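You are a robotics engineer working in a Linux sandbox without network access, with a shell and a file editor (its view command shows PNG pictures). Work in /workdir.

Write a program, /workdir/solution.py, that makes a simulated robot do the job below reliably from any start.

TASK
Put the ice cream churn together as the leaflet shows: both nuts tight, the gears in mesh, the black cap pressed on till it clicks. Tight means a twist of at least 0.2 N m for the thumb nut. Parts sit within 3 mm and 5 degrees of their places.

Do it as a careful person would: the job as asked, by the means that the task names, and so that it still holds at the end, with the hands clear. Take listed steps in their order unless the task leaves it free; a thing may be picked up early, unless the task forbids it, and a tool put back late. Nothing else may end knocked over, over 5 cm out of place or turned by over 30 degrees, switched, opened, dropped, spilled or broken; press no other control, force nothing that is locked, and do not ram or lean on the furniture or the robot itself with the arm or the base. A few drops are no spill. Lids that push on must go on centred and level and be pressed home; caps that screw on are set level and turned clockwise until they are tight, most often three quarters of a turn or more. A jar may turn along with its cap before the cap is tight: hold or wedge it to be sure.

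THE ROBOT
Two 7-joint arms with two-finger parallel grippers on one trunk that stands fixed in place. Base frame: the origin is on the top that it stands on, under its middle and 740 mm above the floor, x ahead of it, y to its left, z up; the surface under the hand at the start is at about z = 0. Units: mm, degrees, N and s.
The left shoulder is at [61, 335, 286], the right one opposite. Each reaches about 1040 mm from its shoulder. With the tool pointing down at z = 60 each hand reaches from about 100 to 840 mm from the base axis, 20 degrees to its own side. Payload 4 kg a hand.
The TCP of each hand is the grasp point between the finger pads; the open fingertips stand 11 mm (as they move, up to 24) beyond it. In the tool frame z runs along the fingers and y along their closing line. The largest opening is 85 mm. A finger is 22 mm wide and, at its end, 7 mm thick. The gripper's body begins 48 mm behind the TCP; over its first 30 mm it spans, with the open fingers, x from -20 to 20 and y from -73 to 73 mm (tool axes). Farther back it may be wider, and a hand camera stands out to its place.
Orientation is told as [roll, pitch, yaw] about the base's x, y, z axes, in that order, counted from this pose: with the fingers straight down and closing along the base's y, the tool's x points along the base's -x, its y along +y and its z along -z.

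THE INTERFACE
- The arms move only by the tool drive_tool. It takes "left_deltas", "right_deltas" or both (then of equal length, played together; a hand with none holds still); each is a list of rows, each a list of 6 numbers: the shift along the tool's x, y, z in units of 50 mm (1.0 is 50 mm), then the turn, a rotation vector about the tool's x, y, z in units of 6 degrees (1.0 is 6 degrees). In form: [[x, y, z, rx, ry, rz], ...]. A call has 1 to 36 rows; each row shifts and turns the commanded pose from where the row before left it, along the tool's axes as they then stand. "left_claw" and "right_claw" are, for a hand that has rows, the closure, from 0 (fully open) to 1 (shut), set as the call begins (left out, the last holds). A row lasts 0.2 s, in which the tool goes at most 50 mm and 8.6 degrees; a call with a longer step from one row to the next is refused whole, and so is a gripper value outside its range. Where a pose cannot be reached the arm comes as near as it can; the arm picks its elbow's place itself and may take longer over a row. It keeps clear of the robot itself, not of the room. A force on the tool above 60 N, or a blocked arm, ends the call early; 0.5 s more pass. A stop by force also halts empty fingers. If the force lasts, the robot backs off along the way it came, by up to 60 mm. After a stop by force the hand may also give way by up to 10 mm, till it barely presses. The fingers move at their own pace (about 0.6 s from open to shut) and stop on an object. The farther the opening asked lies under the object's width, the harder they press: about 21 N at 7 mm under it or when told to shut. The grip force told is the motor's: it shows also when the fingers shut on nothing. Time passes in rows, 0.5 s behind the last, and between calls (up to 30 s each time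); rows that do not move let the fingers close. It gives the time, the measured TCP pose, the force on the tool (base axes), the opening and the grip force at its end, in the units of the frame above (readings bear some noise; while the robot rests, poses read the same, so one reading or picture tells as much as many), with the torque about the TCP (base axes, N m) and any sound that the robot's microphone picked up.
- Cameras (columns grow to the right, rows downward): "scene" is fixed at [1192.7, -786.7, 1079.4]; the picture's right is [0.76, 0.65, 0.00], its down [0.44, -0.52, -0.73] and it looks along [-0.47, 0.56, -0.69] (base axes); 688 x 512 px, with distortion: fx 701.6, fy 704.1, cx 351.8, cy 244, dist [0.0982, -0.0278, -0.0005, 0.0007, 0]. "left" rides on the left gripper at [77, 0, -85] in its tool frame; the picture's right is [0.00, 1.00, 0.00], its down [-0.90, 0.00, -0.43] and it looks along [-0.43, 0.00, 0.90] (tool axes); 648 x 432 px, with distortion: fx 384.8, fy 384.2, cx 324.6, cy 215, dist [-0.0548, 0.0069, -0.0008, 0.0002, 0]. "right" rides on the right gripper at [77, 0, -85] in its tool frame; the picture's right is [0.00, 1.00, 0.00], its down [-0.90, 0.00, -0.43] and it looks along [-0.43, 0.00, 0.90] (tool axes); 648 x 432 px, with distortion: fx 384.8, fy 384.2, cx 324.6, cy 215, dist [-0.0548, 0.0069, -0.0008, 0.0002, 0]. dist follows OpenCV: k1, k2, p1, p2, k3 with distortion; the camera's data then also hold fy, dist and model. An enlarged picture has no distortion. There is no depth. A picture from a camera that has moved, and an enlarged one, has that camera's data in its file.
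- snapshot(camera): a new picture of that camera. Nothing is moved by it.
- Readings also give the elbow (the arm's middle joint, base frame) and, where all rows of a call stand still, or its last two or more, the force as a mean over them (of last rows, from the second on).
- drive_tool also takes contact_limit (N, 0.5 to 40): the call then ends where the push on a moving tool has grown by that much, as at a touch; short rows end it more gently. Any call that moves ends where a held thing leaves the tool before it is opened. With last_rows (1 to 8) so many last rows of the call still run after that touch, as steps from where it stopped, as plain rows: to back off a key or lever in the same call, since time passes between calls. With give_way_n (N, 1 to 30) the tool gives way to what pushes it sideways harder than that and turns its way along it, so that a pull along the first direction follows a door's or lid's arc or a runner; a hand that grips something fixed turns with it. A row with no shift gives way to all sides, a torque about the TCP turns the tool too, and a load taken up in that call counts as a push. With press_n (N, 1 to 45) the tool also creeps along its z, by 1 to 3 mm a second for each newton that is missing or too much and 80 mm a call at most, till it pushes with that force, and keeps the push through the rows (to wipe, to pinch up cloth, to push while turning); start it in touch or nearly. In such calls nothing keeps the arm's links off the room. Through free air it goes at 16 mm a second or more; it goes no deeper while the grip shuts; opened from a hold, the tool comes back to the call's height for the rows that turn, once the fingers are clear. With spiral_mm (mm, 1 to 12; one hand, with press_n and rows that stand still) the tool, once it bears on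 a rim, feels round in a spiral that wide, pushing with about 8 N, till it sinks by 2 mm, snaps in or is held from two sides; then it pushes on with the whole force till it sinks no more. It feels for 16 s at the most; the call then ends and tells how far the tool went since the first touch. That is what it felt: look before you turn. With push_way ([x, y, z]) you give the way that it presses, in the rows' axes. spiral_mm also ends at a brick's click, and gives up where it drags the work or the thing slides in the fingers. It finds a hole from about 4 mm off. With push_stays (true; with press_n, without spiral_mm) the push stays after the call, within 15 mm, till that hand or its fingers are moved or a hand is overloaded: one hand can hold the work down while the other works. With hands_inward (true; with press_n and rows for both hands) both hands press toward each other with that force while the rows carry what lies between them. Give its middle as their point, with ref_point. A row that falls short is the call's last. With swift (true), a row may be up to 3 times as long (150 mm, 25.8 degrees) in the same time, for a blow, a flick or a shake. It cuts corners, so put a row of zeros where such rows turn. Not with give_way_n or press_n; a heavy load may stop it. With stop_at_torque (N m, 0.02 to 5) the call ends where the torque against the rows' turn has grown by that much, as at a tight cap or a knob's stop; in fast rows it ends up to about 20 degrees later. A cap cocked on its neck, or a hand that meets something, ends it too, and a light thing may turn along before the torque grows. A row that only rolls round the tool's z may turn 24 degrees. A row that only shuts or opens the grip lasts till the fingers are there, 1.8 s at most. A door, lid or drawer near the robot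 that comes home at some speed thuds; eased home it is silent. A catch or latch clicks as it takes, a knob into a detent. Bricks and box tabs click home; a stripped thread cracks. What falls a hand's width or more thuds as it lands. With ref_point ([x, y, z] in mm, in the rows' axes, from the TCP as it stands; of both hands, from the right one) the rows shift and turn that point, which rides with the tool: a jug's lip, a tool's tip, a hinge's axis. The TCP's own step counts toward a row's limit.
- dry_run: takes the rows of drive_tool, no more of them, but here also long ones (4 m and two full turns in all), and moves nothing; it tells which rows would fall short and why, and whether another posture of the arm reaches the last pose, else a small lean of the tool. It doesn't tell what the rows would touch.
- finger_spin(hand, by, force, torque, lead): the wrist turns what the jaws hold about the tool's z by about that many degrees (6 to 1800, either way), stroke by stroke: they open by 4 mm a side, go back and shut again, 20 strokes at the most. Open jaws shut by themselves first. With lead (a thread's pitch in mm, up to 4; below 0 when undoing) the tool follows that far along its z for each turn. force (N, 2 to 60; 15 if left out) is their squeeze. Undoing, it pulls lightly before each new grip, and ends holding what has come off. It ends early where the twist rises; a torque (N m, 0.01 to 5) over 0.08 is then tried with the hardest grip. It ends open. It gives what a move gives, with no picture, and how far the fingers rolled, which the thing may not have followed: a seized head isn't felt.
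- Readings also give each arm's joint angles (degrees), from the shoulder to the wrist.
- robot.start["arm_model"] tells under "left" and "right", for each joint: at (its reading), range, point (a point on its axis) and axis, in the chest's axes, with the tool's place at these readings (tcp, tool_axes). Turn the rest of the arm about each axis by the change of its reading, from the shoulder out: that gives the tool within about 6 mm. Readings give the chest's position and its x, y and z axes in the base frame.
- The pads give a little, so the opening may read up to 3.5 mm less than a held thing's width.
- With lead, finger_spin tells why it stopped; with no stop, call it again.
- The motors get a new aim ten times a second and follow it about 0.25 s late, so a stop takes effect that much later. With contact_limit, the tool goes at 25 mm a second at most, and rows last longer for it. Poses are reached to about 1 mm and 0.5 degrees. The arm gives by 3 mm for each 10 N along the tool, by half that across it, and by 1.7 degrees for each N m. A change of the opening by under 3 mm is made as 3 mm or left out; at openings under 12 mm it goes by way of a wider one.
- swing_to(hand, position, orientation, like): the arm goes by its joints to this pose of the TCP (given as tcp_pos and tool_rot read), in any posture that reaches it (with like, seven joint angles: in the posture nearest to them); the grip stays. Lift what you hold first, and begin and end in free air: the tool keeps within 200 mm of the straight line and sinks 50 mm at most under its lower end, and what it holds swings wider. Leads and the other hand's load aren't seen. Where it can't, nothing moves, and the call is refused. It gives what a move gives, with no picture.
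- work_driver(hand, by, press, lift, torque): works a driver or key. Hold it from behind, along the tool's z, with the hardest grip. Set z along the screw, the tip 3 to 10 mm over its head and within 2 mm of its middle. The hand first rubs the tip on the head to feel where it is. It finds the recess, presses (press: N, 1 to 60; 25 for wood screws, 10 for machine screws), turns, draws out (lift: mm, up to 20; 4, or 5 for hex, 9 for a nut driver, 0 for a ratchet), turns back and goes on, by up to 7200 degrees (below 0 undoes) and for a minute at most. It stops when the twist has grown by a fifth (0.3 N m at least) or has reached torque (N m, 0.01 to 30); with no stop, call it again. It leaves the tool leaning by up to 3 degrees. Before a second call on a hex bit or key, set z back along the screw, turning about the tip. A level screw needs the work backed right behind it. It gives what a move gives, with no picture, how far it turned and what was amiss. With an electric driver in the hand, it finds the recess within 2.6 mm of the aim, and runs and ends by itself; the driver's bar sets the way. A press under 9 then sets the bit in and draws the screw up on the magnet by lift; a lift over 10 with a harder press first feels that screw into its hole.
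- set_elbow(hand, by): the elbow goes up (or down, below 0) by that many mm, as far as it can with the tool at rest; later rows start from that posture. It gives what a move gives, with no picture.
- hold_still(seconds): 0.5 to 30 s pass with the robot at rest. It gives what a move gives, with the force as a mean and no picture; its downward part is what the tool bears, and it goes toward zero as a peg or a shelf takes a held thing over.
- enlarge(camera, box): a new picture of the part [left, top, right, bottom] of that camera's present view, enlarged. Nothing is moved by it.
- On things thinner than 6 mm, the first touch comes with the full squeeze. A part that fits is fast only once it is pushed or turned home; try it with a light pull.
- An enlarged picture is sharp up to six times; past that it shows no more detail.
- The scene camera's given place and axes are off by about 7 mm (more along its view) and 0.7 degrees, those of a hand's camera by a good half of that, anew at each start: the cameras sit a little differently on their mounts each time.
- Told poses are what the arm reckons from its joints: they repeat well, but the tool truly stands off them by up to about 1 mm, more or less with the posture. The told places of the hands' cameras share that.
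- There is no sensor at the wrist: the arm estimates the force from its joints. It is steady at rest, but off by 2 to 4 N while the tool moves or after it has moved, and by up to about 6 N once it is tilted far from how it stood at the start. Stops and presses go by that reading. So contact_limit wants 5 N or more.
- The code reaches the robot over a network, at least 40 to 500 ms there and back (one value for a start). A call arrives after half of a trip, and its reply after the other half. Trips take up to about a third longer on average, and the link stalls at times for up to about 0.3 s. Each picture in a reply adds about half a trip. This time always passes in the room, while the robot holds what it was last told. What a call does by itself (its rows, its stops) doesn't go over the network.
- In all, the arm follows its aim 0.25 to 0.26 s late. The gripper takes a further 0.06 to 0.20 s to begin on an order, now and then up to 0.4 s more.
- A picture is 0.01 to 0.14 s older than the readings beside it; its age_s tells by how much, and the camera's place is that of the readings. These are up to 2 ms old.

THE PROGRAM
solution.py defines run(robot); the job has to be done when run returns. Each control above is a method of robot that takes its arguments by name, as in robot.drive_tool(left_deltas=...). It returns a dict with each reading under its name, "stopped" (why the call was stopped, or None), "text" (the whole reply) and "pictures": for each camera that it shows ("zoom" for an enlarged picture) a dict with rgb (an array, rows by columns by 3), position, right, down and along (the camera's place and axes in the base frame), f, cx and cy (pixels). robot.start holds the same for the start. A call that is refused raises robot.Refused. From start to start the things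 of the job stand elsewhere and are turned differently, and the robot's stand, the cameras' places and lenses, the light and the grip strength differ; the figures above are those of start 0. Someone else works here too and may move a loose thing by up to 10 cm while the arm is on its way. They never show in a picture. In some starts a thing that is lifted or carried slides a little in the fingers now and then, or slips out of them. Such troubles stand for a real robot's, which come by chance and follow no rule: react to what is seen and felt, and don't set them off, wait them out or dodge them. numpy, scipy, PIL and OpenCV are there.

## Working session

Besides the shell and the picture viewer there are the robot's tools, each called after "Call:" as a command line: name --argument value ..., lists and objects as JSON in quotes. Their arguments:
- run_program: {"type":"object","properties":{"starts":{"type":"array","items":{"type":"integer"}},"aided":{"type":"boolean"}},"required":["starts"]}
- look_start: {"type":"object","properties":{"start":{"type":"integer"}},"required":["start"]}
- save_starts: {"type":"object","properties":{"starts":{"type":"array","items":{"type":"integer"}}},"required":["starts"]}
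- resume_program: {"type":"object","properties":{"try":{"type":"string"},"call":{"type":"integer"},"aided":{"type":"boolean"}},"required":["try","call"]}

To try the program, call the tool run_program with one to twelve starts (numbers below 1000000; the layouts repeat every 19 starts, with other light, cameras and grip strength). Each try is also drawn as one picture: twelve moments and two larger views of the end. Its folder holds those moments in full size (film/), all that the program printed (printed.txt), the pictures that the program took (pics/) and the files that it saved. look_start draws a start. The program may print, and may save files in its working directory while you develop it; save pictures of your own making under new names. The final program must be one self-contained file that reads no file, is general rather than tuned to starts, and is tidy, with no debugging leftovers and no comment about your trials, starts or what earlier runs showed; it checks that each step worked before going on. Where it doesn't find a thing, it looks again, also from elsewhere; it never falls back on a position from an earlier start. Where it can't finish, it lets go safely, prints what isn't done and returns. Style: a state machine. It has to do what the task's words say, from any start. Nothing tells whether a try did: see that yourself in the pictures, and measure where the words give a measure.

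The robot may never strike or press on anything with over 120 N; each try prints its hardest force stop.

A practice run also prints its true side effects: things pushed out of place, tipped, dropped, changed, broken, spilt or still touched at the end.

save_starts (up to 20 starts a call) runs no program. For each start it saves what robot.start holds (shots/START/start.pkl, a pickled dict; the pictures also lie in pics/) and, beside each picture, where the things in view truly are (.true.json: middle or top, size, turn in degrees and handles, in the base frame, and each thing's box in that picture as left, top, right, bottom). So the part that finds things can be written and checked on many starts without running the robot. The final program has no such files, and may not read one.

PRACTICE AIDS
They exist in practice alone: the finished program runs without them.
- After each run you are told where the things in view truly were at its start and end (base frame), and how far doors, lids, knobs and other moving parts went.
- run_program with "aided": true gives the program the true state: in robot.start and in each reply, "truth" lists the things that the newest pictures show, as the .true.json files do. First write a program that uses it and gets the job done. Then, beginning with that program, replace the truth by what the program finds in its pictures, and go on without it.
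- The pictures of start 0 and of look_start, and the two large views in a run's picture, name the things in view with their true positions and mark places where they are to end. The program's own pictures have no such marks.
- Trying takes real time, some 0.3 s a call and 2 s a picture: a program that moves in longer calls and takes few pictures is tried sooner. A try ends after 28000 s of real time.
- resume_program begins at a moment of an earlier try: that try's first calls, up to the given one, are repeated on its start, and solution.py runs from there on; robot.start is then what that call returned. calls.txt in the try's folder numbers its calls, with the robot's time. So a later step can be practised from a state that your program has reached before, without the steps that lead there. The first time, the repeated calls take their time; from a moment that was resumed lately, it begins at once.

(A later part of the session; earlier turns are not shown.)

Call:
run_program --starts '[420,421,422,423,424,425,426,427,428,429]' --aided true

```text
start 420: the program ran to its end; ended at 1429 s after 414 calls; force stops 0; side effects: none; picture: runs/028_start420/film.png
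truly, at the start (base frame, mm): steel canister middle [480.0, -292.0, 69.0], turned -15.0 degrees; freezer block middle [655.0, -105.0, 64.0], turned -90.0 degrees; freezer block middle [676.0, -214.0, 64.0], turned -106.0 degrees; freezer block middle [515.0, -115.0, 64.0], turned 90.0 degrees; freezer block middle [515.0, -183.0, 64.0], turned -90.0 degrees; churn paddle middle [495.0, 310.0, 94.0], turned 90.0 degrees; white canister lid middle [705.0, -322.0, 25.0], turned -86.0 degrees; red bridge middle [580.0, 221.0, 36.0], turned 0.0 degrees; small gear middle [760.0, 206.0, 12.0], turned -125.0 degrees; crank gear middle [727.0, 428.0, 31.0], turned 165.0 degrees; thumb nut middle [672.0, 61.0, 19.0], turned 136.0 degrees; thumb nut middle [722.0, 352.0, 19.0], turned -98.0 degrees; pin cap middle [550.0, 278.0, 20.0], turned 100.0 degrees; ice cream churn leaflet middle [301.0, -61.0, 133.0], turned 86.0 degrees; churn pail middle [550.0, 45.0, 95.0], turned 90.0 degrees; ice cream churn board middle [580.0, 45.0, 17.0], turned 90.0 degrees
truly, at the end (base frame, mm): steel canister middle [550.0, 46.0, 79.0], turned -144.0 degrees; freezer block middle [655.0, -95.0, 64.0], turned -96.0 degrees; freezer block middle [549.0, -203.0, 30.0], turned -163.0 degrees; freezer block middle [574.0, 11.0, 148.0], turned -77.0 degrees; freezer block middle [509.0, 85.0, 74.0], turned 135.0 degrees; churn paddle middle [495.0, 310.0, 94.0], turned 90.0 degrees; white canister lid middle [705.0, -322.0, 25.0], turned -86.0 degrees; red bridge middle [580.0, 221.0, 36.0], turned 0.0 degrees; small gear middle [760.0, 206.0, 12.0], turned -125.0 degrees; crank gear middle [727.0, 428.0, 31.0], turned 165.0 degrees; thumb nut middle [672.0, 61.0, 19.0], turned 136.0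 degrees; thumb nut middle [722.0, 352.0, 19.0], turned -98.0 degrees; pin cap middle [550.0, 278.0, 20.0], turned 99.0 degrees; churn pail middle [550.0, 45.0, 95.0], turned 90.0 degrees; ice cream churn board middle [580.0, 45.0, 17.0], turned 90.0 degrees; ice cream churn leaflet middle [301.0, -61.0, 133.0], turned 86.0 degrees
align: forced drop
REFOUND canister [  9.  -9. 106.] 51 1
align: the canister slipped out of the fingers
REFOUND canister [ 16. -17. 111.] 48 1
grasp: the freezer block slipped out of the fingers
align: forced drop
REFOUND freezer block [-35. -24. 137.] 96 1
grasp: the freezer block slipped out of the fingers
carry: the freezer block slipped out of the fingers
drag: no hand could take the freezer block as it lay
drag: no hand could take the freezer block as it lay
drag: no hand could take the freezer block as it lay
drag: no hand could take the freezer block as it lay
drag: no hand could take the freezer block as it lay
Not done: freezer block, freezer block, freezer block, paddle, lid, bridge, thumb nut, thumb nut, small gear, crank gear, black cap

start 421: the program ran to its end; ended at 1762 s after 490 calls; force stops 0; side effects: ices paddle on the floor; ices block2 was dropped, not set down; ices paddle was dropped, not set down; picture: runs/028_start421/film.png
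truly, at the start (base frame, mm): steel canister middle [480.0, -438.0, 69.0], turned -175.0 degrees; freezer block middle [640.0, -147.0, 64.0], turned -160.0 degrees; freezer block middle [605.0, -293.0, 64.0], turned 90.0 degrees; freezer block middle [465.0, -215.0, 64.0], turned 90.0 degrees; freezer block middle [465.0, -283.0, 64.0], turned -90.0 degrees; churn paddle middle [445.0, 210.0, 94.0], turned 90.0 degrees; white canister lid middle [646.0, -453.0, 25.0], turned -99.0 degrees; red bridge middle [530.0, 121.0, 36.0], turned 0.0 degrees; small gear middle [652.0, 36.0, 22.0], turned -11.0 degrees; crank gear middle [570.0, 239.0, 31.0], turned -174.0 degrees; thumb nut middle [662.0, 244.0, 19.0], turned 122.0 degrees; thumb nut middle [687.0, 360.0, 12.0], turned 159.0 degrees; pin cap middle [413.0, 254.0, 20.0], turned -79.0 degrees; ice cream churn leaflet middle [212.0, -8.0, 133.0], turned 92.0 degrees; churn pail middle [500.0, -55.0, 95.0], turned 90.0 degrees; ice cream churn board middle [530.0, -55.0, 17.0], turned 90.0 degrees
truly, at the end (base frame, mm): steel canister middle [500.0, -56.0, 79.0], turned -126.0 degrees; freezer block middle [461.0, -94.0, 74.0], turned -134.0 degrees; freezer block middle [461.0, -15.0, 74.0], turned 135.0 degrees; freezer block middle [540.0, -14.0, 74.0], turned 45.0 degrees; freezer block middle [540.0, -95.0, 74.0], turned -42.0 degrees; churn paddle middle [1358.0, -1113.0, -736.0], turned 25.0 degrees; white canister lid middle [646.0, -453.0, 25.0], turned -99.0 degrees; red bridge middle [530.0, 121.0, 36.0], turned 0.0 degrees; small gear middle [652.0, 36.0, 22.0], turned -11.0 degrees; crank gear middle [570.0, 239.0, 31.0], turned -174.0 degrees; thumb nut middle [662.0, 244.0, 19.0], turned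 122.0 degrees; thumb nut middle [687.0, 360.0, 12.0], turned 159.0 degrees; pin cap middle [413.0, 254.0, 20.0], turned -79.0 degrees; churn pail middle [500.0, -55.0, 95.0], turned 90.0 degrees; ice cream churn board middle [530.0, -55.0, 17.0], turned 90.0 degrees; ice cream churn leaflet middle [201.0, -7.0, 133.0], turned 92.0 degrees
grasp: the freezer block slipped out of the fingers
align: forced drop
REFOUND freezer block [ 46. 166.  24.] 70 3
drag: no hand could take the freezer block as it lay
REFOUND freezer block [ 45. 166.  24.] 70 3
drag: no hand could take the freezer block as it lay
REFOUND freezer block [ 45. 166.  24.] 70 3
carry: the freezer block slipped out of the fingers
REFOUND freezer block [-167.   63.   19.] 90 1
grasp: the freezer block slipped out of the fingers
REFOUND freezer block [-257.  -32.   53.] 0 2
align: forced drop
REFOUND freezer block [ 24. -15. 143.] 85 9
approach: the freezer block isn't where it was
REFOUND freezer block [ 24. -15. 143.] 85 3
align: forced drop
REFOUND paddle [115. -76.  37.] 90 298
approach: the paddle isn't where it was
REFOUND paddle [115. -76.  37.] 90 3
insert: the paddle stays 63 mm above its seat
carry: the paddle slipped out of the fingers
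REFOUND paddle [-1056.  -861.  -747.] 90 1568
approach: the paddle has been moved
survey: not every part could be found
Not done: paddle, lid, bridge, thumb nut, thumb nut, small gear, crank gear, black cap

start 422: the program ran to its end; ended at 1255 s after 388 calls; force stops 0; side effects: none; picture: runs/028_start422/film.png
truly, at the start (base frame, mm): steel canister middle [499.0, -451.0, 69.0], turned -73.0 degrees; freezer block middle [655.0, -205.0, 64.0], turned -90.0 degrees; freezer block middle [655.0, -293.0, 64.0], turned 90.0 degrees; freezer block middle [515.0, -215.0, 64.0], turned 90.0 degrees; freezer block middle [442.0, -314.0, 64.0], turned 101.0 degrees; churn paddle middle [495.0, 210.0, 94.0], turned 90.0 degrees; white canister lid middle [659.0, -450.0, 25.0], turned -41.0 degrees; red bridge middle [580.0, 121.0, 36.0], turned 0.0 degrees; small gear middle [664.0, 314.0, 22.0], turned -41.0 degrees; crank gear middle [710.0, -21.0, 31.0], turned 40.0 degrees; thumb nut middle [762.0, 217.0, 8.0], turned -112.0 degrees; thumb nut middle [725.0, 119.0, 19.0], turned 157.0 degrees; pin cap middle [456.0, 331.0, 20.0], turned -139.0 degrees; churn pail middle [550.0, -55.0, 95.0], turned 90.0 degrees; ice cream churn board middle [580.0, -55.0, 17.0], turned 90.0 degrees; ice cream churn leaflet middle [257.0, -40.0, 133.0], turned 80.0 degrees
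truly, at the end (base frame, mm): steel canister middle [550.0, -55.0, 79.0], turned -52.0 degrees; freezer block middle [589.0, -95.0, 74.0], turned -45.0 degrees; freezer block middle [589.0, -15.0, 74.0], turned 45.0 degrees; freezer block middle [508.0, -95.0, 74.0], turned -135.0 degrees; freezer block middle [511.0, -16.0, 74.0], turned 135.0 degrees; churn paddle middle [550.0, -55.0, 108.0], turned -15.0 degrees; white canister lid middle [550.0, -55.0, 143.0], turned 9.0 degrees; red bridge middle [529.0, -55.0, 156.0], turned -90.0 degrees; small gear middle [664.0, 314.0, 22.0], turned -41.0 degrees; crank gear middle [710.0, -21.0, 31.0], turned 40.0 degrees; thumb nut middle [762.0, 217.0, 8.0], turned -112.0 degrees; thumb nut middle [725.0, 119.0, 19.0], turned 156.0 degrees; pin cap middle [456.0, 331.0, 20.0], turned -139.0 degrees; churn pail middle [550.0, -55.0, 95.0], turned 90.0 degrees; ice cream churn board middle [580.0, -55.0, 17.0], turned 90.0 degrees; ice cream churn leaflet middle [257.0, -40.0, 133.0], turned 80.0 degrees
align: forced drop
CHEAT paddle True
REFOUND paddle [ 15.   5. 153.] 41 37
drag: no hand could take the paddle as it lay
REFOUND paddle [ 22.  38. 129.] 88 2
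align: forced drop
REFOUND lid [ 38.  -1. 144.] 18 1
align: forced drop
REFOUND bridge [-15. -66. 122.] 174 13
HOME
Not done: thumb nut, thumb nut, small gear, crank gear, black cap

start 423: the program ran to its end; ended at 816 s after 298 calls; force stops 0; side effects: none; picture: runs/028_start423/film.png
truly, at the start (base frame, mm): steel canister middle [452.0, -389.0, 63.0], turned -57.0 degrees; freezer block middle [605.0, -105.0, 64.0], turned -90.0 degrees; freezer block middle [605.0, -193.0, 64.0], turned 90.0 degrees; freezer block middle [465.0, -115.0, 64.0], turned 90.0 degrees; freezer block middle [465.0, -183.0, 64.0], turned -90.0 degrees; churn paddle middle [445.0, 310.0, 94.0], turned 90.0 degrees; white canister lid middle [636.0, -318.0, 25.0], turned 48.0 degrees; red bridge middle [530.0, 221.0, 36.0], turned 0.0 degrees; small gear middle [453.0, 454.0, 17.0], turned -34.0 degrees; crank gear middle [578.0, 317.0, 31.0], turned -44.0 degrees; thumb nut middle [677.0, 211.0, 19.0], turned 119.0 degrees; thumb nut middle [394.0, 400.0, 19.0], turned 170.0 degrees; pin cap middle [676.0, 383.0, 20.0], turned 43.0 degrees; churn pail middle [500.0, 45.0, 95.0], turned 90.0 degrees; ice cream churn leaflet middle [197.0, 45.0, 133.0], turned 94.0 degrees; ice cream churn board middle [530.0, 45.0, 17.0], turned 90.0 degrees
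truly, at the end (base frame, mm): 
align: forced drop
REFOUND lid [-157.  148.    3.] 180 9
grasp: the fingers didn't close on the lid as they should
REFOUND lid [-157.  148.    3.] 180 9
grasp: the fingers didn't close on the lid as they should
REFOUND lid [-157.  148.    3.] 180 9
grasp: the fingers didn't close on the lid as they should
REFOUND lid [-157.  148.    3.] 180 9
grasp: the fingers didn't close on the lid as they should
grasp: the fingers didn't close on the lid as they should
grasp: the fingers didn't close on the lid as they should
Not done: lid, bridge, thumb nut, thumb nut, small gear, crank gear, black cap

start 424: the program ran to its end; ended at 1144 s after 328 calls; force stops 0; side effects: none; picture: runs/028_start424/film.png
truly, at the start (base frame, mm): steel canister middle [385.0, -375.0, 69.0], turned -175.0 degrees; freezer block middle [555.0, -155.0, 64.0], turned -90.0 degrees; freezer block middle [555.0, -243.0, 64.0], turned 90.0 degrees; freezer block middle [415.0, -165.0, 64.0], turned 90.0 degrees; freezer block middle [375.0, -262.0, 64.0], turned -147.0 degrees; churn paddle middle [395.0, 260.0, 94.0], turned 90.0 degrees; white canister lid middle [622.0, -348.0, 25.0], turned 84.0 degrees; red bridge middle [480.0, 171.0, 36.0], turned 0.0 degrees; small gear middle [625.0, 289.0, 22.0], turned -171.0 degrees; crank gear middle [550.0, 270.0, 31.0], turned 90.0 degrees; thumb nut middle [384.0, 355.0, 19.0], turned 89.0 degrees; thumb nut middle [534.0, 409.0, 12.0], turned -175.0 degrees; pin cap middle [483.0, 351.0, 20.0], turned 71.0 degrees; ice cream churn leaflet middle [207.0, 64.0, 133.0], turned 92.0 degrees; churn pail middle [450.0, -5.0, 95.0], turned 90.0 degrees; ice cream churn board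 middle [480.0, -5.0, 17.0], turned 90.0 degrees
truly, at the end (base frame, mm): steel canister middle [450.0, -5.0, 79.0], turned -149.0 degrees; freezer block middle [491.0, -44.0, 74.0], turned -44.0 degrees; freezer block middle [489.0, 36.0, 74.0], turned 45.0 degrees; freezer block middle [410.0, 33.0, 74.0], turned 135.0 degrees; freezer block middle [411.0, -45.0, 74.0], turned -135.0 degrees; churn paddle middle [450.0, -5.0, 108.0], turned 60.0 degrees; white canister lid middle [450.0, -6.0, 143.0], turned 128.0 degrees; red bridge middle [334.0, 25.0, 26.0], turned 82.0 degrees; small gear middle [625.0, 289.0, 22.0], turned -171.0 degrees; crank gear middle [550.0, 270.0, 31.0], turned 90.0 degrees; thumb nut middle [384.0, 355.0, 19.0], turned 89.0 degrees; thumb nut middle [534.0, 409.0, 12.0], turned -175.0 degrees; pin cap middle [483.0, 351.0, 20.0], turned 71.0 degrees; ice cream churn leaflet middle [200.0, 64.0, 133.0], turned 91.0 degrees; churn pail middle [450.0, -5.0, 95.0], turned 90.0 degrees; ice cream churn board middle [480.0, -5.0, 17.0], turned 90.0 degrees
align: forced drop
REFOUND bridge [ 29. 117.  16.] 0 38
approach: the bridge has been moved
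REFOUND bridge [ 29. 117.  16.] 0 43
drag: no hand could take the bridge as it lay
REFOUND bridge [ 29. 117.  16.] 0 37
approach: the bridge has been moved
REFOUND bridge [ 29. 117.  16.] 0 43
drag: no hand could take the bridge as it lay
REFOUND bridge [ 29. 117.  16.] 0 38
approach: the bridge isn't where it was
REFOUND bridge [ 29. 117.  16.] 0 43
drag: no hand could take the bridge as it lay
Not done: bridge, thumb nut, thumb nut, small gear, crank gear, black cap

start 425: the program ran to its end; ended at 1674 s after 485 calls; force stops 0; side effects: none; picture: runs/028_start425/film.png
truly, at the start (base frame, mm): steel canister middle [478.0, -265.0, 69.0], turned -144.0 degrees; freezer block middle [685.0, -36.0, 64.0], turned 155.0 degrees; freezer block middle [655.0, -143.0, 64.0], turned 90.0 degrees; freezer block middle [500.0, -51.0, 64.0], turned -95.0 degrees; freezer block middle [444.0, -162.0, 64.0], turned -80.0 degrees; churn paddle middle [495.0, 360.0, 94.0], turned 90.0 degrees; white canister lid middle [721.0, -295.0, 21.0], turned 28.0 degrees; red bridge middle [580.0, 271.0, 36.0], turned 0.0 degrees; small gear middle [724.0, 353.0, 22.0], turned -176.0 degrees; crank gear middle [435.0, 440.0, 31.0], turned -84.0 degrees; thumb nut middle [677.0, 162.0, 19.0], turned 91.0 degrees; thumb nut middle [585.0, 342.0, 19.0], turned -44.0 degrees; pin cap middle [708.0, 266.0, 20.0], turned 22.0 degrees; ice cream churn leaflet middle [247.0, 89.0, 133.0], turned 86.0 degrees; churn pail middle [550.0, 95.0, 95.0], turned 90.0 degrees; ice cream churn board middle [580.0, 95.0, 17.0], turned 90.0 degrees
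truly, at the end (base frame, mm): steel canister middle [550.0, 97.0, 79.0], turned -113.0 degrees; freezer block middle [590.0, 56.0, 74.0], turned -44.0 degrees; freezer block middle [589.0, 136.0, 74.0], turned 42.0 degrees; freezer block middle [509.0, 135.0, 74.0], turned 135.0 degrees; freezer block middle [509.0, 56.0, 74.0], turned -135.0 degrees; churn paddle middle [550.0, 96.0, 108.0], turned 60.0 degrees; white canister lid middle [550.0, 96.0, 143.0], turned 52.0 degrees; red bridge middle [529.0, 95.0, 176.0], turned 90.0 degrees; small gear middle [550.0, 96.0, 181.0], turned 149.0 degrees; crank gear middle [508.0, 95.0, 191.0], turned -160.0 degrees; thumb nut middle [550.0, 7.0, 178.0], turned 65.0 degrees; thumb nut middle [550.0, 183.0, 178.0], turned -101.0 degrees; pin cap middle [513.0, 109.0, 188.0], turned 37.0 degrees; churn pail middle [550.0, 95.0, 95.0], turned 90.0 degrees; ice cream churn board middle [580.0, 95.0, 17.0], turned 90.0 degrees; ice cream churn leaflet middle [247.0, 89.0, 133.0], turned 86.0 degrees
carry: the freezer block slipped out of the fingers
grasp: the freezer block slipped out of the fingers
approach: the freezer block has been moved
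carry: the paddle slipped out of the fingers
grasp: the thumb nut slipped out of the fingers
align: forced drop
REFOUND crank gear [103. 156.   9.] 0 1
align: forced drop
REFOUND black cap [ 13.  36. 177.] 0 2
Not done: black cap

start 426: the program ran to its end; ended at 1736 s after 555 calls; force stops 0; side effects: none; picture: runs/028_start426/film.png
truly, at the start (base frame, mm): steel canister middle [528.0, -348.0, 69.0], turned 161.0 degrees; freezer block middle [655.0, -105.0, 64.0], turned -90.0 degrees; freezer block middle [638.0, -192.0, 64.0], turned -159.0 degrees; freezer block middle [515.0, -115.0, 64.0], turned 90.0 degrees; freezer block middle [513.0, -196.0, 64.0], turned -90.0 degrees; churn paddle middle [495.0, 310.0, 94.0], turned 90.0 degrees; white canister lid middle [671.0, -338.0, 25.0], turned 78.0 degrees; red bridge middle [580.0, 221.0, 36.0], turned 0.0 degrees; small gear middle [729.0, 207.0, 22.0], turned -32.0 degrees; crank gear middle [695.0, 325.0, 31.0], turned 145.0 degrees; thumb nut middle [703.0, 419.0, 19.0], turned 96.0 degrees; thumb nut middle [547.0, 359.0, 19.0], turned 63.0 degrees; pin cap middle [479.0, 468.0, 9.0], turned -44.0 degrees; churn pail middle [550.0, 45.0, 95.0], turned 90.0 degrees; ice cream churn leaflet middle [259.0, -43.0, 133.0], turned 96.0 degrees; ice cream churn board middle [580.0, 45.0, 17.0], turned 90.0 degrees
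truly, at the end (base frame, mm): steel canister middle [551.0, 45.0, 79.0], turned -172.0 degrees; freezer block middle [589.0, 86.0, 74.0], turned 45.0 degrees; freezer block middle [509.0, 4.0, 74.0], turned -135.0 degrees; freezer block middle [510.0, 84.0, 74.0], turned 135.0 degrees; freezer block middle [590.0, 5.0, 74.0], turned -45.0 degrees; churn paddle middle [551.0, 45.0, 108.0], turned 61.0 degrees; white canister lid middle [550.0, 44.0, 143.0], turned 106.0 degrees; red bridge middle [529.0, 44.0, 176.0], turned 90.0 degrees; small gear middle [550.0, 45.0, 181.0], turned -31.0 degrees; crank gear middle [507.0, 44.0, 191.0], turned 127.0 degrees; thumb nut middle [550.0, -44.0, 178.0], turned 24.0 degrees; thumb nut middle [550.0, 132.0, 178.0], turned 72.0 degrees; pin cap middle [600.0, 21.0, 113.0], turned 83.0 degrees; churn pail middle [550.0, 44.0, 95.0], turned 90.0 degrees; ice cream churn board middle [580.0, 45.0, 17.0], turned 90.0 degrees; ice cream churn leaflet middle [259.0, -43.0, 133.0], turned 96.0 degrees
align: forced drop
REFOUND bridge [ 40. 166.   4.] 0 1
align: forced drop
REFOUND thumb nut [  5. -69. 107.] 149 0
align: forced drop
REFOUND black cap [-23. -50. 101.] 90 2
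drag: no hand could take the black cap as it lay
REFOUND black cap [-23. -50. 101.] 90 2
Not done: black cap

start 427: the program ran to its end; ended at 1679 s after 438 calls; force stops 0; side effects: none; picture: runs/028_start427/film.png
truly, at the start (base frame, mm): steel canister middle [215.0, -211.0, 69.0], turned -48.0 degrees; freezer block middle [495.0, -148.0, 64.0], turned -135.0 degrees; freezer block middle [433.0, -211.0, 64.0], turned 45.0 degrees; freezer block middle [389.0, -57.0, 64.0], turned 45.0 degrees; freezer block middle [321.0, -88.0, 64.0], turned 36.0 degrees; churn paddle middle [675.0, 258.0, 94.0], turned 45.0 degrees; white canister lid middle [357.0, -320.0, 25.0], turned -108.0 degrees; red bridge middle [672.0, 135.0, 36.0], turned -45.0 degrees; small gear middle [498.0, 170.0, 22.0], turned 168.0 degrees; crank gear middle [817.0, 250.0, 31.0], turned 14.0 degrees; thumb nut middle [592.0, 253.0, 19.0], turned -31.0 degrees; thumb nut middle [712.0, 398.0, 12.0], turned 37.0 degrees; pin cap middle [698.0, 236.0, 20.0], turned -159.0 degrees; ice cream churn leaflet middle [379.0, 255.0, 133.0], turned 48.0 degrees; churn pail middle [527.0, 32.0, 95.0], turned 45.0 degrees; ice cream churn board middle [548.0, 11.0, 17.0], turned 45.0 degrees
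truly, at the end (base frame, mm): steel canister middle [528.0, 32.0, 79.0], turned 76.0 degrees; freezer block middle [470.0, 32.0, 74.0], turned -179.0 degrees; freezer block middle [527.0, 88.0, 74.0], turned 90.0 degrees; freezer block middle [584.0, 32.0, 74.0], turned 0.0 degrees; freezer block middle [527.0, -23.0, 74.0], turned -90.0 degrees; churn paddle middle [528.0, 33.0, 108.0], turned 26.0 degrees; white canister lid middle [357.0, -320.0, 25.0], turned -108.0 degrees; red bridge middle [672.0, 135.0, 36.0], turned -45.0 degrees; small gear middle [498.0, 170.0, 22.0], turned 168.0 degrees; crank gear middle [817.0, 250.0, 31.0], turned 14.0 degrees; thumb nut middle [592.0, 253.0, 19.0], turned -31.0 degrees; thumb nut middle [712.0, 398.0, 12.0], turned 37.0 degrees; pin cap middle [698.0, 236.0, 20.0], turned -159.0 degrees; ice cream churn leaflet middle [379.0, 255.0, 133.0], turned 48.0 degrees; churn pail middle [527.0, 32.0, 95.0], turned 45.0 degrees
approach: the canister lies 6 mm from where it was seen
align: forced drop
REFOUND canister [ -7. -10. 106.] 49 1
carry: the freezer block slipped out of the fingers
approach: the lid has been moved
align: forced drop
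CHEAT paddle True
REFOUND paddle [ 2. -1. 98.] 0 6
approach: the paddle isn't where it was
CHEAT paddle True
REFOUND paddle [ 2. -1. 98.] 0 10
approach: the paddle isn't where it was
CHEAT paddle True
REFOUND paddle [ 2. -1. 98.] 0 9
approach: the paddle isn't where it was
REFOUND paddle [ 2. -1. 98.] 0 380
Not done: paddle, lid, bridge, thumb nut, thumb nut, small gear, crank gear, black cap

start 428: the program ran to its end; ended at 1653 s after 501 calls; force stops 0; side effects: none; picture: runs/028_start428/film.png
truly, at the start (base frame, mm): steel canister middle [474.0, -334.0, 69.0], turned -60.0 degrees; freezer block middle [630.0, -111.0, 64.0], turned 83.0 degrees; freezer block middle [596.0, -219.0, 64.0], turned 92.0 degrees; freezer block middle [465.0, -115.0, 64.0], turned 90.0 degrees; freezer block middle [415.0, -194.0, 64.0], turned -104.0 degrees; churn paddle middle [445.0, 310.0, 94.0], turned 90.0 degrees; white canister lid middle [610.0, -313.0, 25.0], turned 86.0 degrees; red bridge middle [530.0, 221.0, 36.0], turned 0.0 degrees; small gear middle [349.0, 378.0, 12.0], turned 88.0 degrees; crank gear middle [554.0, 323.0, 31.0], turned -141.0 degrees; thumb nut middle [654.0, 68.0, 19.0], turned 66.0 degrees; thumb nut middle [636.0, 479.0, 8.0], turned -26.0 degrees; pin cap middle [679.0, 211.0, 20.0], turned 69.0 degrees; churn pail middle [500.0, 45.0, 95.0], turned 90.0 degrees; ice cream churn board middle [530.0, 45.0, 17.0], turned 90.0 degrees; ice cream churn leaflet middle [247.0, 6.0, 133.0], turned 91.0 degrees
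truly, at the end (base frame, mm): steel canister middle [500.0, 45.0, 79.0], turned -29.0 degrees; freezer block middle [539.0, 86.0, 74.0], turned 46.0 degrees; freezer block middle [459.0, 5.0, 74.0], turned -135.0 degrees; freezer block middle [459.0, 84.0, 74.0], turned 135.0 degrees; freezer block middle [541.0, 6.0, 74.0], turned -45.0 degrees; white canister lid middle [500.0, 45.0, 143.0], turned 112.0 degrees; red bridge middle [479.0, 46.0, 176.0], turned 90.0 degrees; small gear middle [499.0, 45.0, 181.0], turned 65.0 degrees; crank gear middle [536.0, 288.0, 36.0], turned -158.0 degrees; thumb nut middle [500.0, -43.0, 178.0], turned 3.0 degrees; thumb nut middle [500.0, 133.0, 178.0], turned -55.0 degrees; pin cap middle [679.0, 211.0, 20.0], turned 69.0 degrees; churn pail middle [500.0, 45.0, 95.0], turned 90.0 degrees; ice cream churn board middle [530.0, 45.0, 17.0], turned 90.0 degrees; ice cream churn leaflet middle [247.0, 6.0, 133.0], turned 91.0 degrees; yellow t-shirt middle [222.0, -559.0, 33.0], its own corners (two of the hem, then the upper outer ends) [[237.0, -515.0, 1.0], [241.0, -570.0, 1.0], [241.0, -658.0, 1.0], [170.0, -514.0, 1.0]], the middle of its top edge [220.0, -589.0, 57.0], 19% lying open
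align: forced drop
REFOUND lid [-117.   95.   14.] 0 1
carry: the thumb nut slipped out of the fingers
grasp: the thumb nut slipped out of the fingers
align: forced drop
REFOUND thumb nut [ 26. -29. 137.] 0 2
carry: the crank gear slipped out of the fingers
Not done: crank gear, black cap

start 429: the program ran to its end; ended at 1679 s after 529 calls; force stops 0; side effects: none; picture: runs/028_start429/film.png
truly, at the start (base frame, mm): steel canister middle [510.0, -420.0, 69.0], turned 1.0 degrees; freezer block middle [605.0, -205.0, 64.0], turned -90.0 degrees; freezer block middle [605.0, -293.0, 64.0], turned 90.0 degrees; freezer block middle [465.0, -215.0, 64.0], turned 90.0 degrees; freezer block middle [398.0, -329.0, 64.0], turned -45.0 degrees; churn paddle middle [445.0, 210.0, 94.0], turned 90.0 degrees; white canister lid middle [646.0, -402.0, 25.0], turned 63.0 degrees; red bridge middle [530.0, 121.0, 36.0], turned 0.0 degrees; small gear middle [665.0, 292.0, 22.0], turned 82.0 degrees; crank gear middle [430.0, 308.0, 31.0], turned 116.0 degrees; thumb nut middle [641.0, 20.0, 19.0], turned -112.0 degrees; thumb nut middle [481.0, 218.0, 19.0], turned -9.0 degrees; pin cap middle [387.0, 107.0, 20.0], turned 126.0 degrees; ice cream churn leaflet middle [217.0, -25.0, 133.0], turned 91.0 degrees; churn pail middle [500.0, -55.0, 95.0], turned 90.0 degrees; ice cream churn board middle [530.0, -55.0, 17.0], turned 90.0 degrees
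truly, at the end (base frame, mm): steel canister middle [500.0, -56.0, 79.0], turned 46.0 degrees; freezer block middle [540.0, -15.0, 74.0], turned 46.0 degrees; freezer block middle [459.0, -93.0, 74.0], turned -135.0 degrees; freezer block middle [458.0, -15.0, 74.0], turned 135.0 degrees; freezer block middle [539.0, -97.0, 74.0], turned -48.0 degrees; churn paddle middle [500.0, -55.0, 108.0], turned -75.0 degrees; white canister lid middle [500.0, -56.0, 143.0], turned 104.0 degrees; red bridge middle [479.0, -54.0, 176.0], turned 89.0 degrees; small gear middle [500.0, -54.0, 181.0], turned -74.0 degrees; crank gear middle [457.0, -54.0, 191.0], turned 70.0 degrees; thumb nut middle [499.0, -143.0, 178.0], turned -147.0 degrees; thumb nut middle [499.0, 33.0, 178.0], turned -56.0 degrees; pin cap middle [451.0, -193.0, 18.0], turned 34.0 degrees; churn pail middle [499.0, -55.0, 95.0], turned 90.0 degrees; ice cream churn board middle [529.0, -55.0, 17.0], turned 90.0 degrees; ice cream churn leaflet middle [217.0, -25.0, 133.0], turned 91.0 degrees
align: forced drop
REFOUND paddle [   7. -191.    1.] 84 5
insert: the paddle stays 86 mm above its seat
insert: the paddle stays 85 mm above its seat
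align: forced drop
REFOUND small gear [ -4. -60. 104.] 131 1
drag: no hand could take the small gear as it lay
REFOUND small gear [ -0. -59. 102.] 143 1
drag: no hand could take the small gear as it lay
REFOUND small gear [ -1. -60. 106.] 137 0
align: forced drop
REFOUND black cap [-138.   50.    7.] 90 1
Not done: black cap
```

```bash
cd /workdir/dev; ls; cat build.sh; wc -l src/*.py; ./build.sh; wc -l ../solution.py; diff final_023.py ../solution.py
```

```text
build.sh
c1.py
c2.py
c3.py
cal4.pkl
churn.py
collect.py
d1.pkl
d1.py
d2.py
d3.py
d4.py
d5.py
dev.json
dims.py
ed.py
ex1.py
ex2.py
ex3.py
ex_lib.py
f1.py
f2.py
f3.py
f4.py
f5.py
final_019.py
final_023.py
harness.py
lib.py
lv.py
mont.py
ov
p1.py
poses4.pkl
probe_mount.py
probe_wrist.py
r1.py
src
src_v1
src_v10
src_v10_backup
src_v2
src_v3
src_v4
src_v5
src_v6
src_v7
src_v8
src_v9
t1.py
t10.py
t11.py
t12.py
t13.py
t14.py
t15.py
t16.py
t17.py
t18.py
t19.py
t2.py
t20.py
t21.py
t3.py
t30.py
t31.py
t32.py
t33.py
t34.py
t4.py
t5.py
t6.py
t7.py
t8.py
t9.py
trace.py
v1.py
w1.py
w2.py
w3.py
#!/bin/sh
# usage: build.sh extra-files...   (none: the final program)
cd /workdir/dev; cat src/*.py "$@" > ../solution.py
   244 src/a_geometry.py
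   326 src/b_parts.py
   259 src/c_vision.py
   197 src/d_finder.py
   211 src/e_hand.py
   346 src/f_room.py
   764 src/g_job.py
  2347 total
2347 ../solution.py
121a122,127
> def ball(radius, pitch):
>     """Offsets on a grid that lie within a radius."""
>     offsets = grid(*[(radius, pitch)] * 3)
>     return offsets[np.linalg.norm(offsets, axis=1) <= radius]
> 
> 
479c485,486
<                  push=8.0, wiggle=0.0, slack=2.0, play=lies((0,)), plain=0.42, twins=(), body=0, fallen_spot=None, mouth=None):
---
>                  push=8.0, wiggle=0.0, slack=2.0, play=lies((0,)), plain=0.42, twins=(), body=0, fallen_spot=None, mouth=None,
>                  spins=(0,)):
482a490
>         self.spins = spins  # turns about its axis after which it looks different
520c528,529
<              seat=10, entry=125, slant=45, wiggle=1.5, plain=0.36, body=83, fallen_spot=Spot("blue", 22, 36))
---
>              seat=10, entry=125, slant=45, wiggle=1.5, plain=0.36, body=83, fallen_spot=Spot("blue", 22, 36),
>              spins=range(0, 360, 24))
525c534,535
<               play=lies((0, 1.5, 3), step=2), plain=0.3, body=120, fallen_spot=Spot("edges", 8, 35))
---
>               play=lies((0, 1.5, 3), step=2), plain=0.3, body=120, fallen_spot=Spot("edges", 8, 35),
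>               spins=range(0, 180, 30))
530c540
<               seat=150, entry=180, play=lies((0,), (0, -4, 4)))
---
>               seat=150, entry=180, play=lies((0,), (0, -4, 4)), spins=range(0, 360, 15))
540c550
<              seat=160, entry=180, slant=15, wiggle=2.0, twins=spins_of(range(12, 360, 12)))
---
>              seat=160, entry=180, slant=15, wiggle=2.0, twins=spins_of(range(12, 360, 12)), spins=range(0, 360, 30))
833,834c843,844
< def seeds(spot, views, board, count):
<     """Places on the table where the views agree on such a spot, the likeliest first."""
---
> def spot_scores(spot, views, places):
>     """How well the views agree on such a spot at each of the places."""
836,837d845
<     pitch = max(radius / 3, 3.0)
<     places = grid((TABLE_HALF[0], pitch), (TABLE_HALF[1], pitch), (0, 1)) + (*TABLE_MIDDLE, height + BOARD_TOP)
848c856,863
<     scores = evidence / (weight + 0.5)
---
>     return evidence / (weight + 0.5)
> 
> 
> def seeds(spot, views, board, count):
>     """Places on the table where the views show such a spot, the likeliest first."""
>     pitch = max(spot.radius / 3, 3.0)
>     places = grid((TABLE_HALF[0], pitch), (TABLE_HALF[1], pitch), (0, 1)) + (*TABLE_MIDDLE, spot.height + BOARD_TOP)
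>     scores = spot_scores(spot, views, places)
851c866,874
<     return peaks(places[scores > 0.08], scores[scores > 0.08], count, 2 * radius)
---
>     return peaks(places[scores > 0.08], scores[scores > 0.08], count, 2 * spot.radius)
> 
> 
> def seeds_aloft(kind, views, middle, count):
>     """Places at any height round the churn's middle where the views show a kind's colour, the likeliest first."""
>     spot = Spot(kind.spot.tint, middle[2], max(kind.spot.radius, 0.45 * kind.shape.radius))
>     places = middle + ball(115, max(spot.radius / 6, 3.5))
>     scores = spot_scores(spot, views, places)
>     return peaks(places[scores > 0.2], scores[scores > 0.2], count, 1.5 * spot.radius)
855,857c878,880
<     """The views that show the most of a ball round a place."""
<     ball = place + grid((radius, radius / 2), (radius, radius / 2), (0, 1)) * 0.8
<     shares = [np.mean(view.inside(view.project(ball)) & ~view.blocked(ball)) / np.linalg.norm(view.eye - place)
---
>     """The views that show the most of a level patch round a place."""
>     patch = place + grid((radius, radius / 2), (radius, radius / 2), (0, 1)) * 0.8
>     shares = [np.mean(view.inside(view.project(patch)) & ~view.blocked(patch)) / np.linalg.norm(view.eye - place)
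892,894c915,917
< def recognise(kind, place, views, spread, lies, levels, board=None):
<     """The best sighting of a kind that lies in one of the given ways within spread of a place:
<     on one of the levels or, if a board is given, on the table beside that."""
---
> def recognise(kind, place, views, spread, lies, levels=None, board=None):
>     """The best sighting of a kind that lies in one of the given ways within spread of a place: at any height,
>     or on one of the levels or, if a board is given, on the table beside that."""
900c923
<     offsets = np.vstack(beside + [sideways + level * Z for level in levels])
---
>     offsets = ball(spread, reach) if levels is None else np.vstack(beside + [sideways + level * Z for level in levels])
903c926,928
<         frame = pose((*(place - rotation @ shape.middle)[:2], -(shape.vertices @ rotation[2]).min()), rotation)
---
>         frame = pose(place - rotation @ shape.middle, rotation)
>         if levels is not None:
>             frame[2, 3] = -(shape.vertices @ rotation[2]).min()
956a982,988
> def find_lean(socket, views):
>     """The paddle with its foot in the socket, whichever way it leans and is turned."""
>     frames = [pose(socket, rotation) for rotation in lies((0, 1.3, 2.6, 3.9), range(0, 180, 5), 1.3)]
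>     frames.sort(key=lambda frame: -scan(PADDLE.shape, frame, views, np.zeros((1, 3)), 1.5)[0][0])
>     return likeliest(track(PADDLE, frame, views, (1, 1, 1), (1, 1, 3)) for frame in frames[:10])
> 
> 
1815a1848,1866
>     def find_aloft(self, kind, views, tried):
>         """Looks closely at a place not tried yet where a part may have come to rest on the churn or in it.
>         Tells whether it found a missing part."""
>         middle, radius = transform(self.pail.frame, (0, 0, 120)), kind.shape.radius
>         alike = [(part.shape, part.frame) for part in self.parts if part.frame is not None and part.kind.spot == kind.spot]
>         for view in views:
>             view.blockers = [view.fingers, *alike]
>         places = [middle] if kind is CANISTER else [place for place in seeds_aloft(kind, views, middle, 4)
>                                                     if not all(view.blocked(place[None]) for view in self.staged(views))]
>         for place in untried(places, tried[kind], 12)[:1]:
>             tried[kind].append(place)
>             spread = min(0.5 * radius + 6, 45)
>             close = self.close_views(place, radius + spread / 2)
>             if close:
>                 sighting = recognise(kind, place, close, spread, lies(ANY_TILT, kind.spins))
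>                 sound = sighting.match > 0.45 and sighting.length > 6 * radius and self.room().bears(kind.shape, sighting.frame)
>                 return sound and self.adopt(sighting) is not None
>         return False
> 
1862c1913
<         A part that was felt to go home and lies nowhere else is then taken to be there."""
---
>         A part that was felt to go home is taken to be there if it is seen there or, after many looks, nowhere."""
1864a1916,1917
>         over_churn = self.last_seen is not None and level_gap(pose(self.last_seen), self.pail.frame) < 130
>         enough = 5 if first_time else 3 if over_churn else 2
1867c1920
<             if self.pail.frame is None or count == (5 if first_time else 2):
---
>             if self.pail.frame is None or count == enough:
1869c1922
<             if self.pail.frame is None or count < (5 if first_time else 2):
---
>             if self.pail.frame is None or count < enough:
1875a1929,1931
>                 searches = [self.find_large if kind.shape.radius > SMALL else self.find_small]
>                 if not first_time and count in (3, 4, 7, 11):
>                     searches.insert(0 if over_churn else 1, self.find_aloft)
1878c1934
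<                     found = (self.find_large if kind.shape.radius > SMALL else self.find_small)(kind, views, tried)
---
>                     found = any(search(kind, views, tried) for search in searches)
1880c1936
<                 if count >= 9 and part.frame is None and part.felt_at is not None:
---
>                 if part.felt_at is not None and not part.home and (count >= 9 if part.frame is None else gap(part.frame, part.felt_at) < 3):
2087a2144,2146
>             if kind is LID and thing.kind is PADDLE and sighting.match < 0.5:
>                 socket = transform(self.part(CANISTER).frame, (PADDLE.seat - CANISTER.seat) * Z)
>                 sighting = likeliest([sighting, find_lean(socket, seen)])
```

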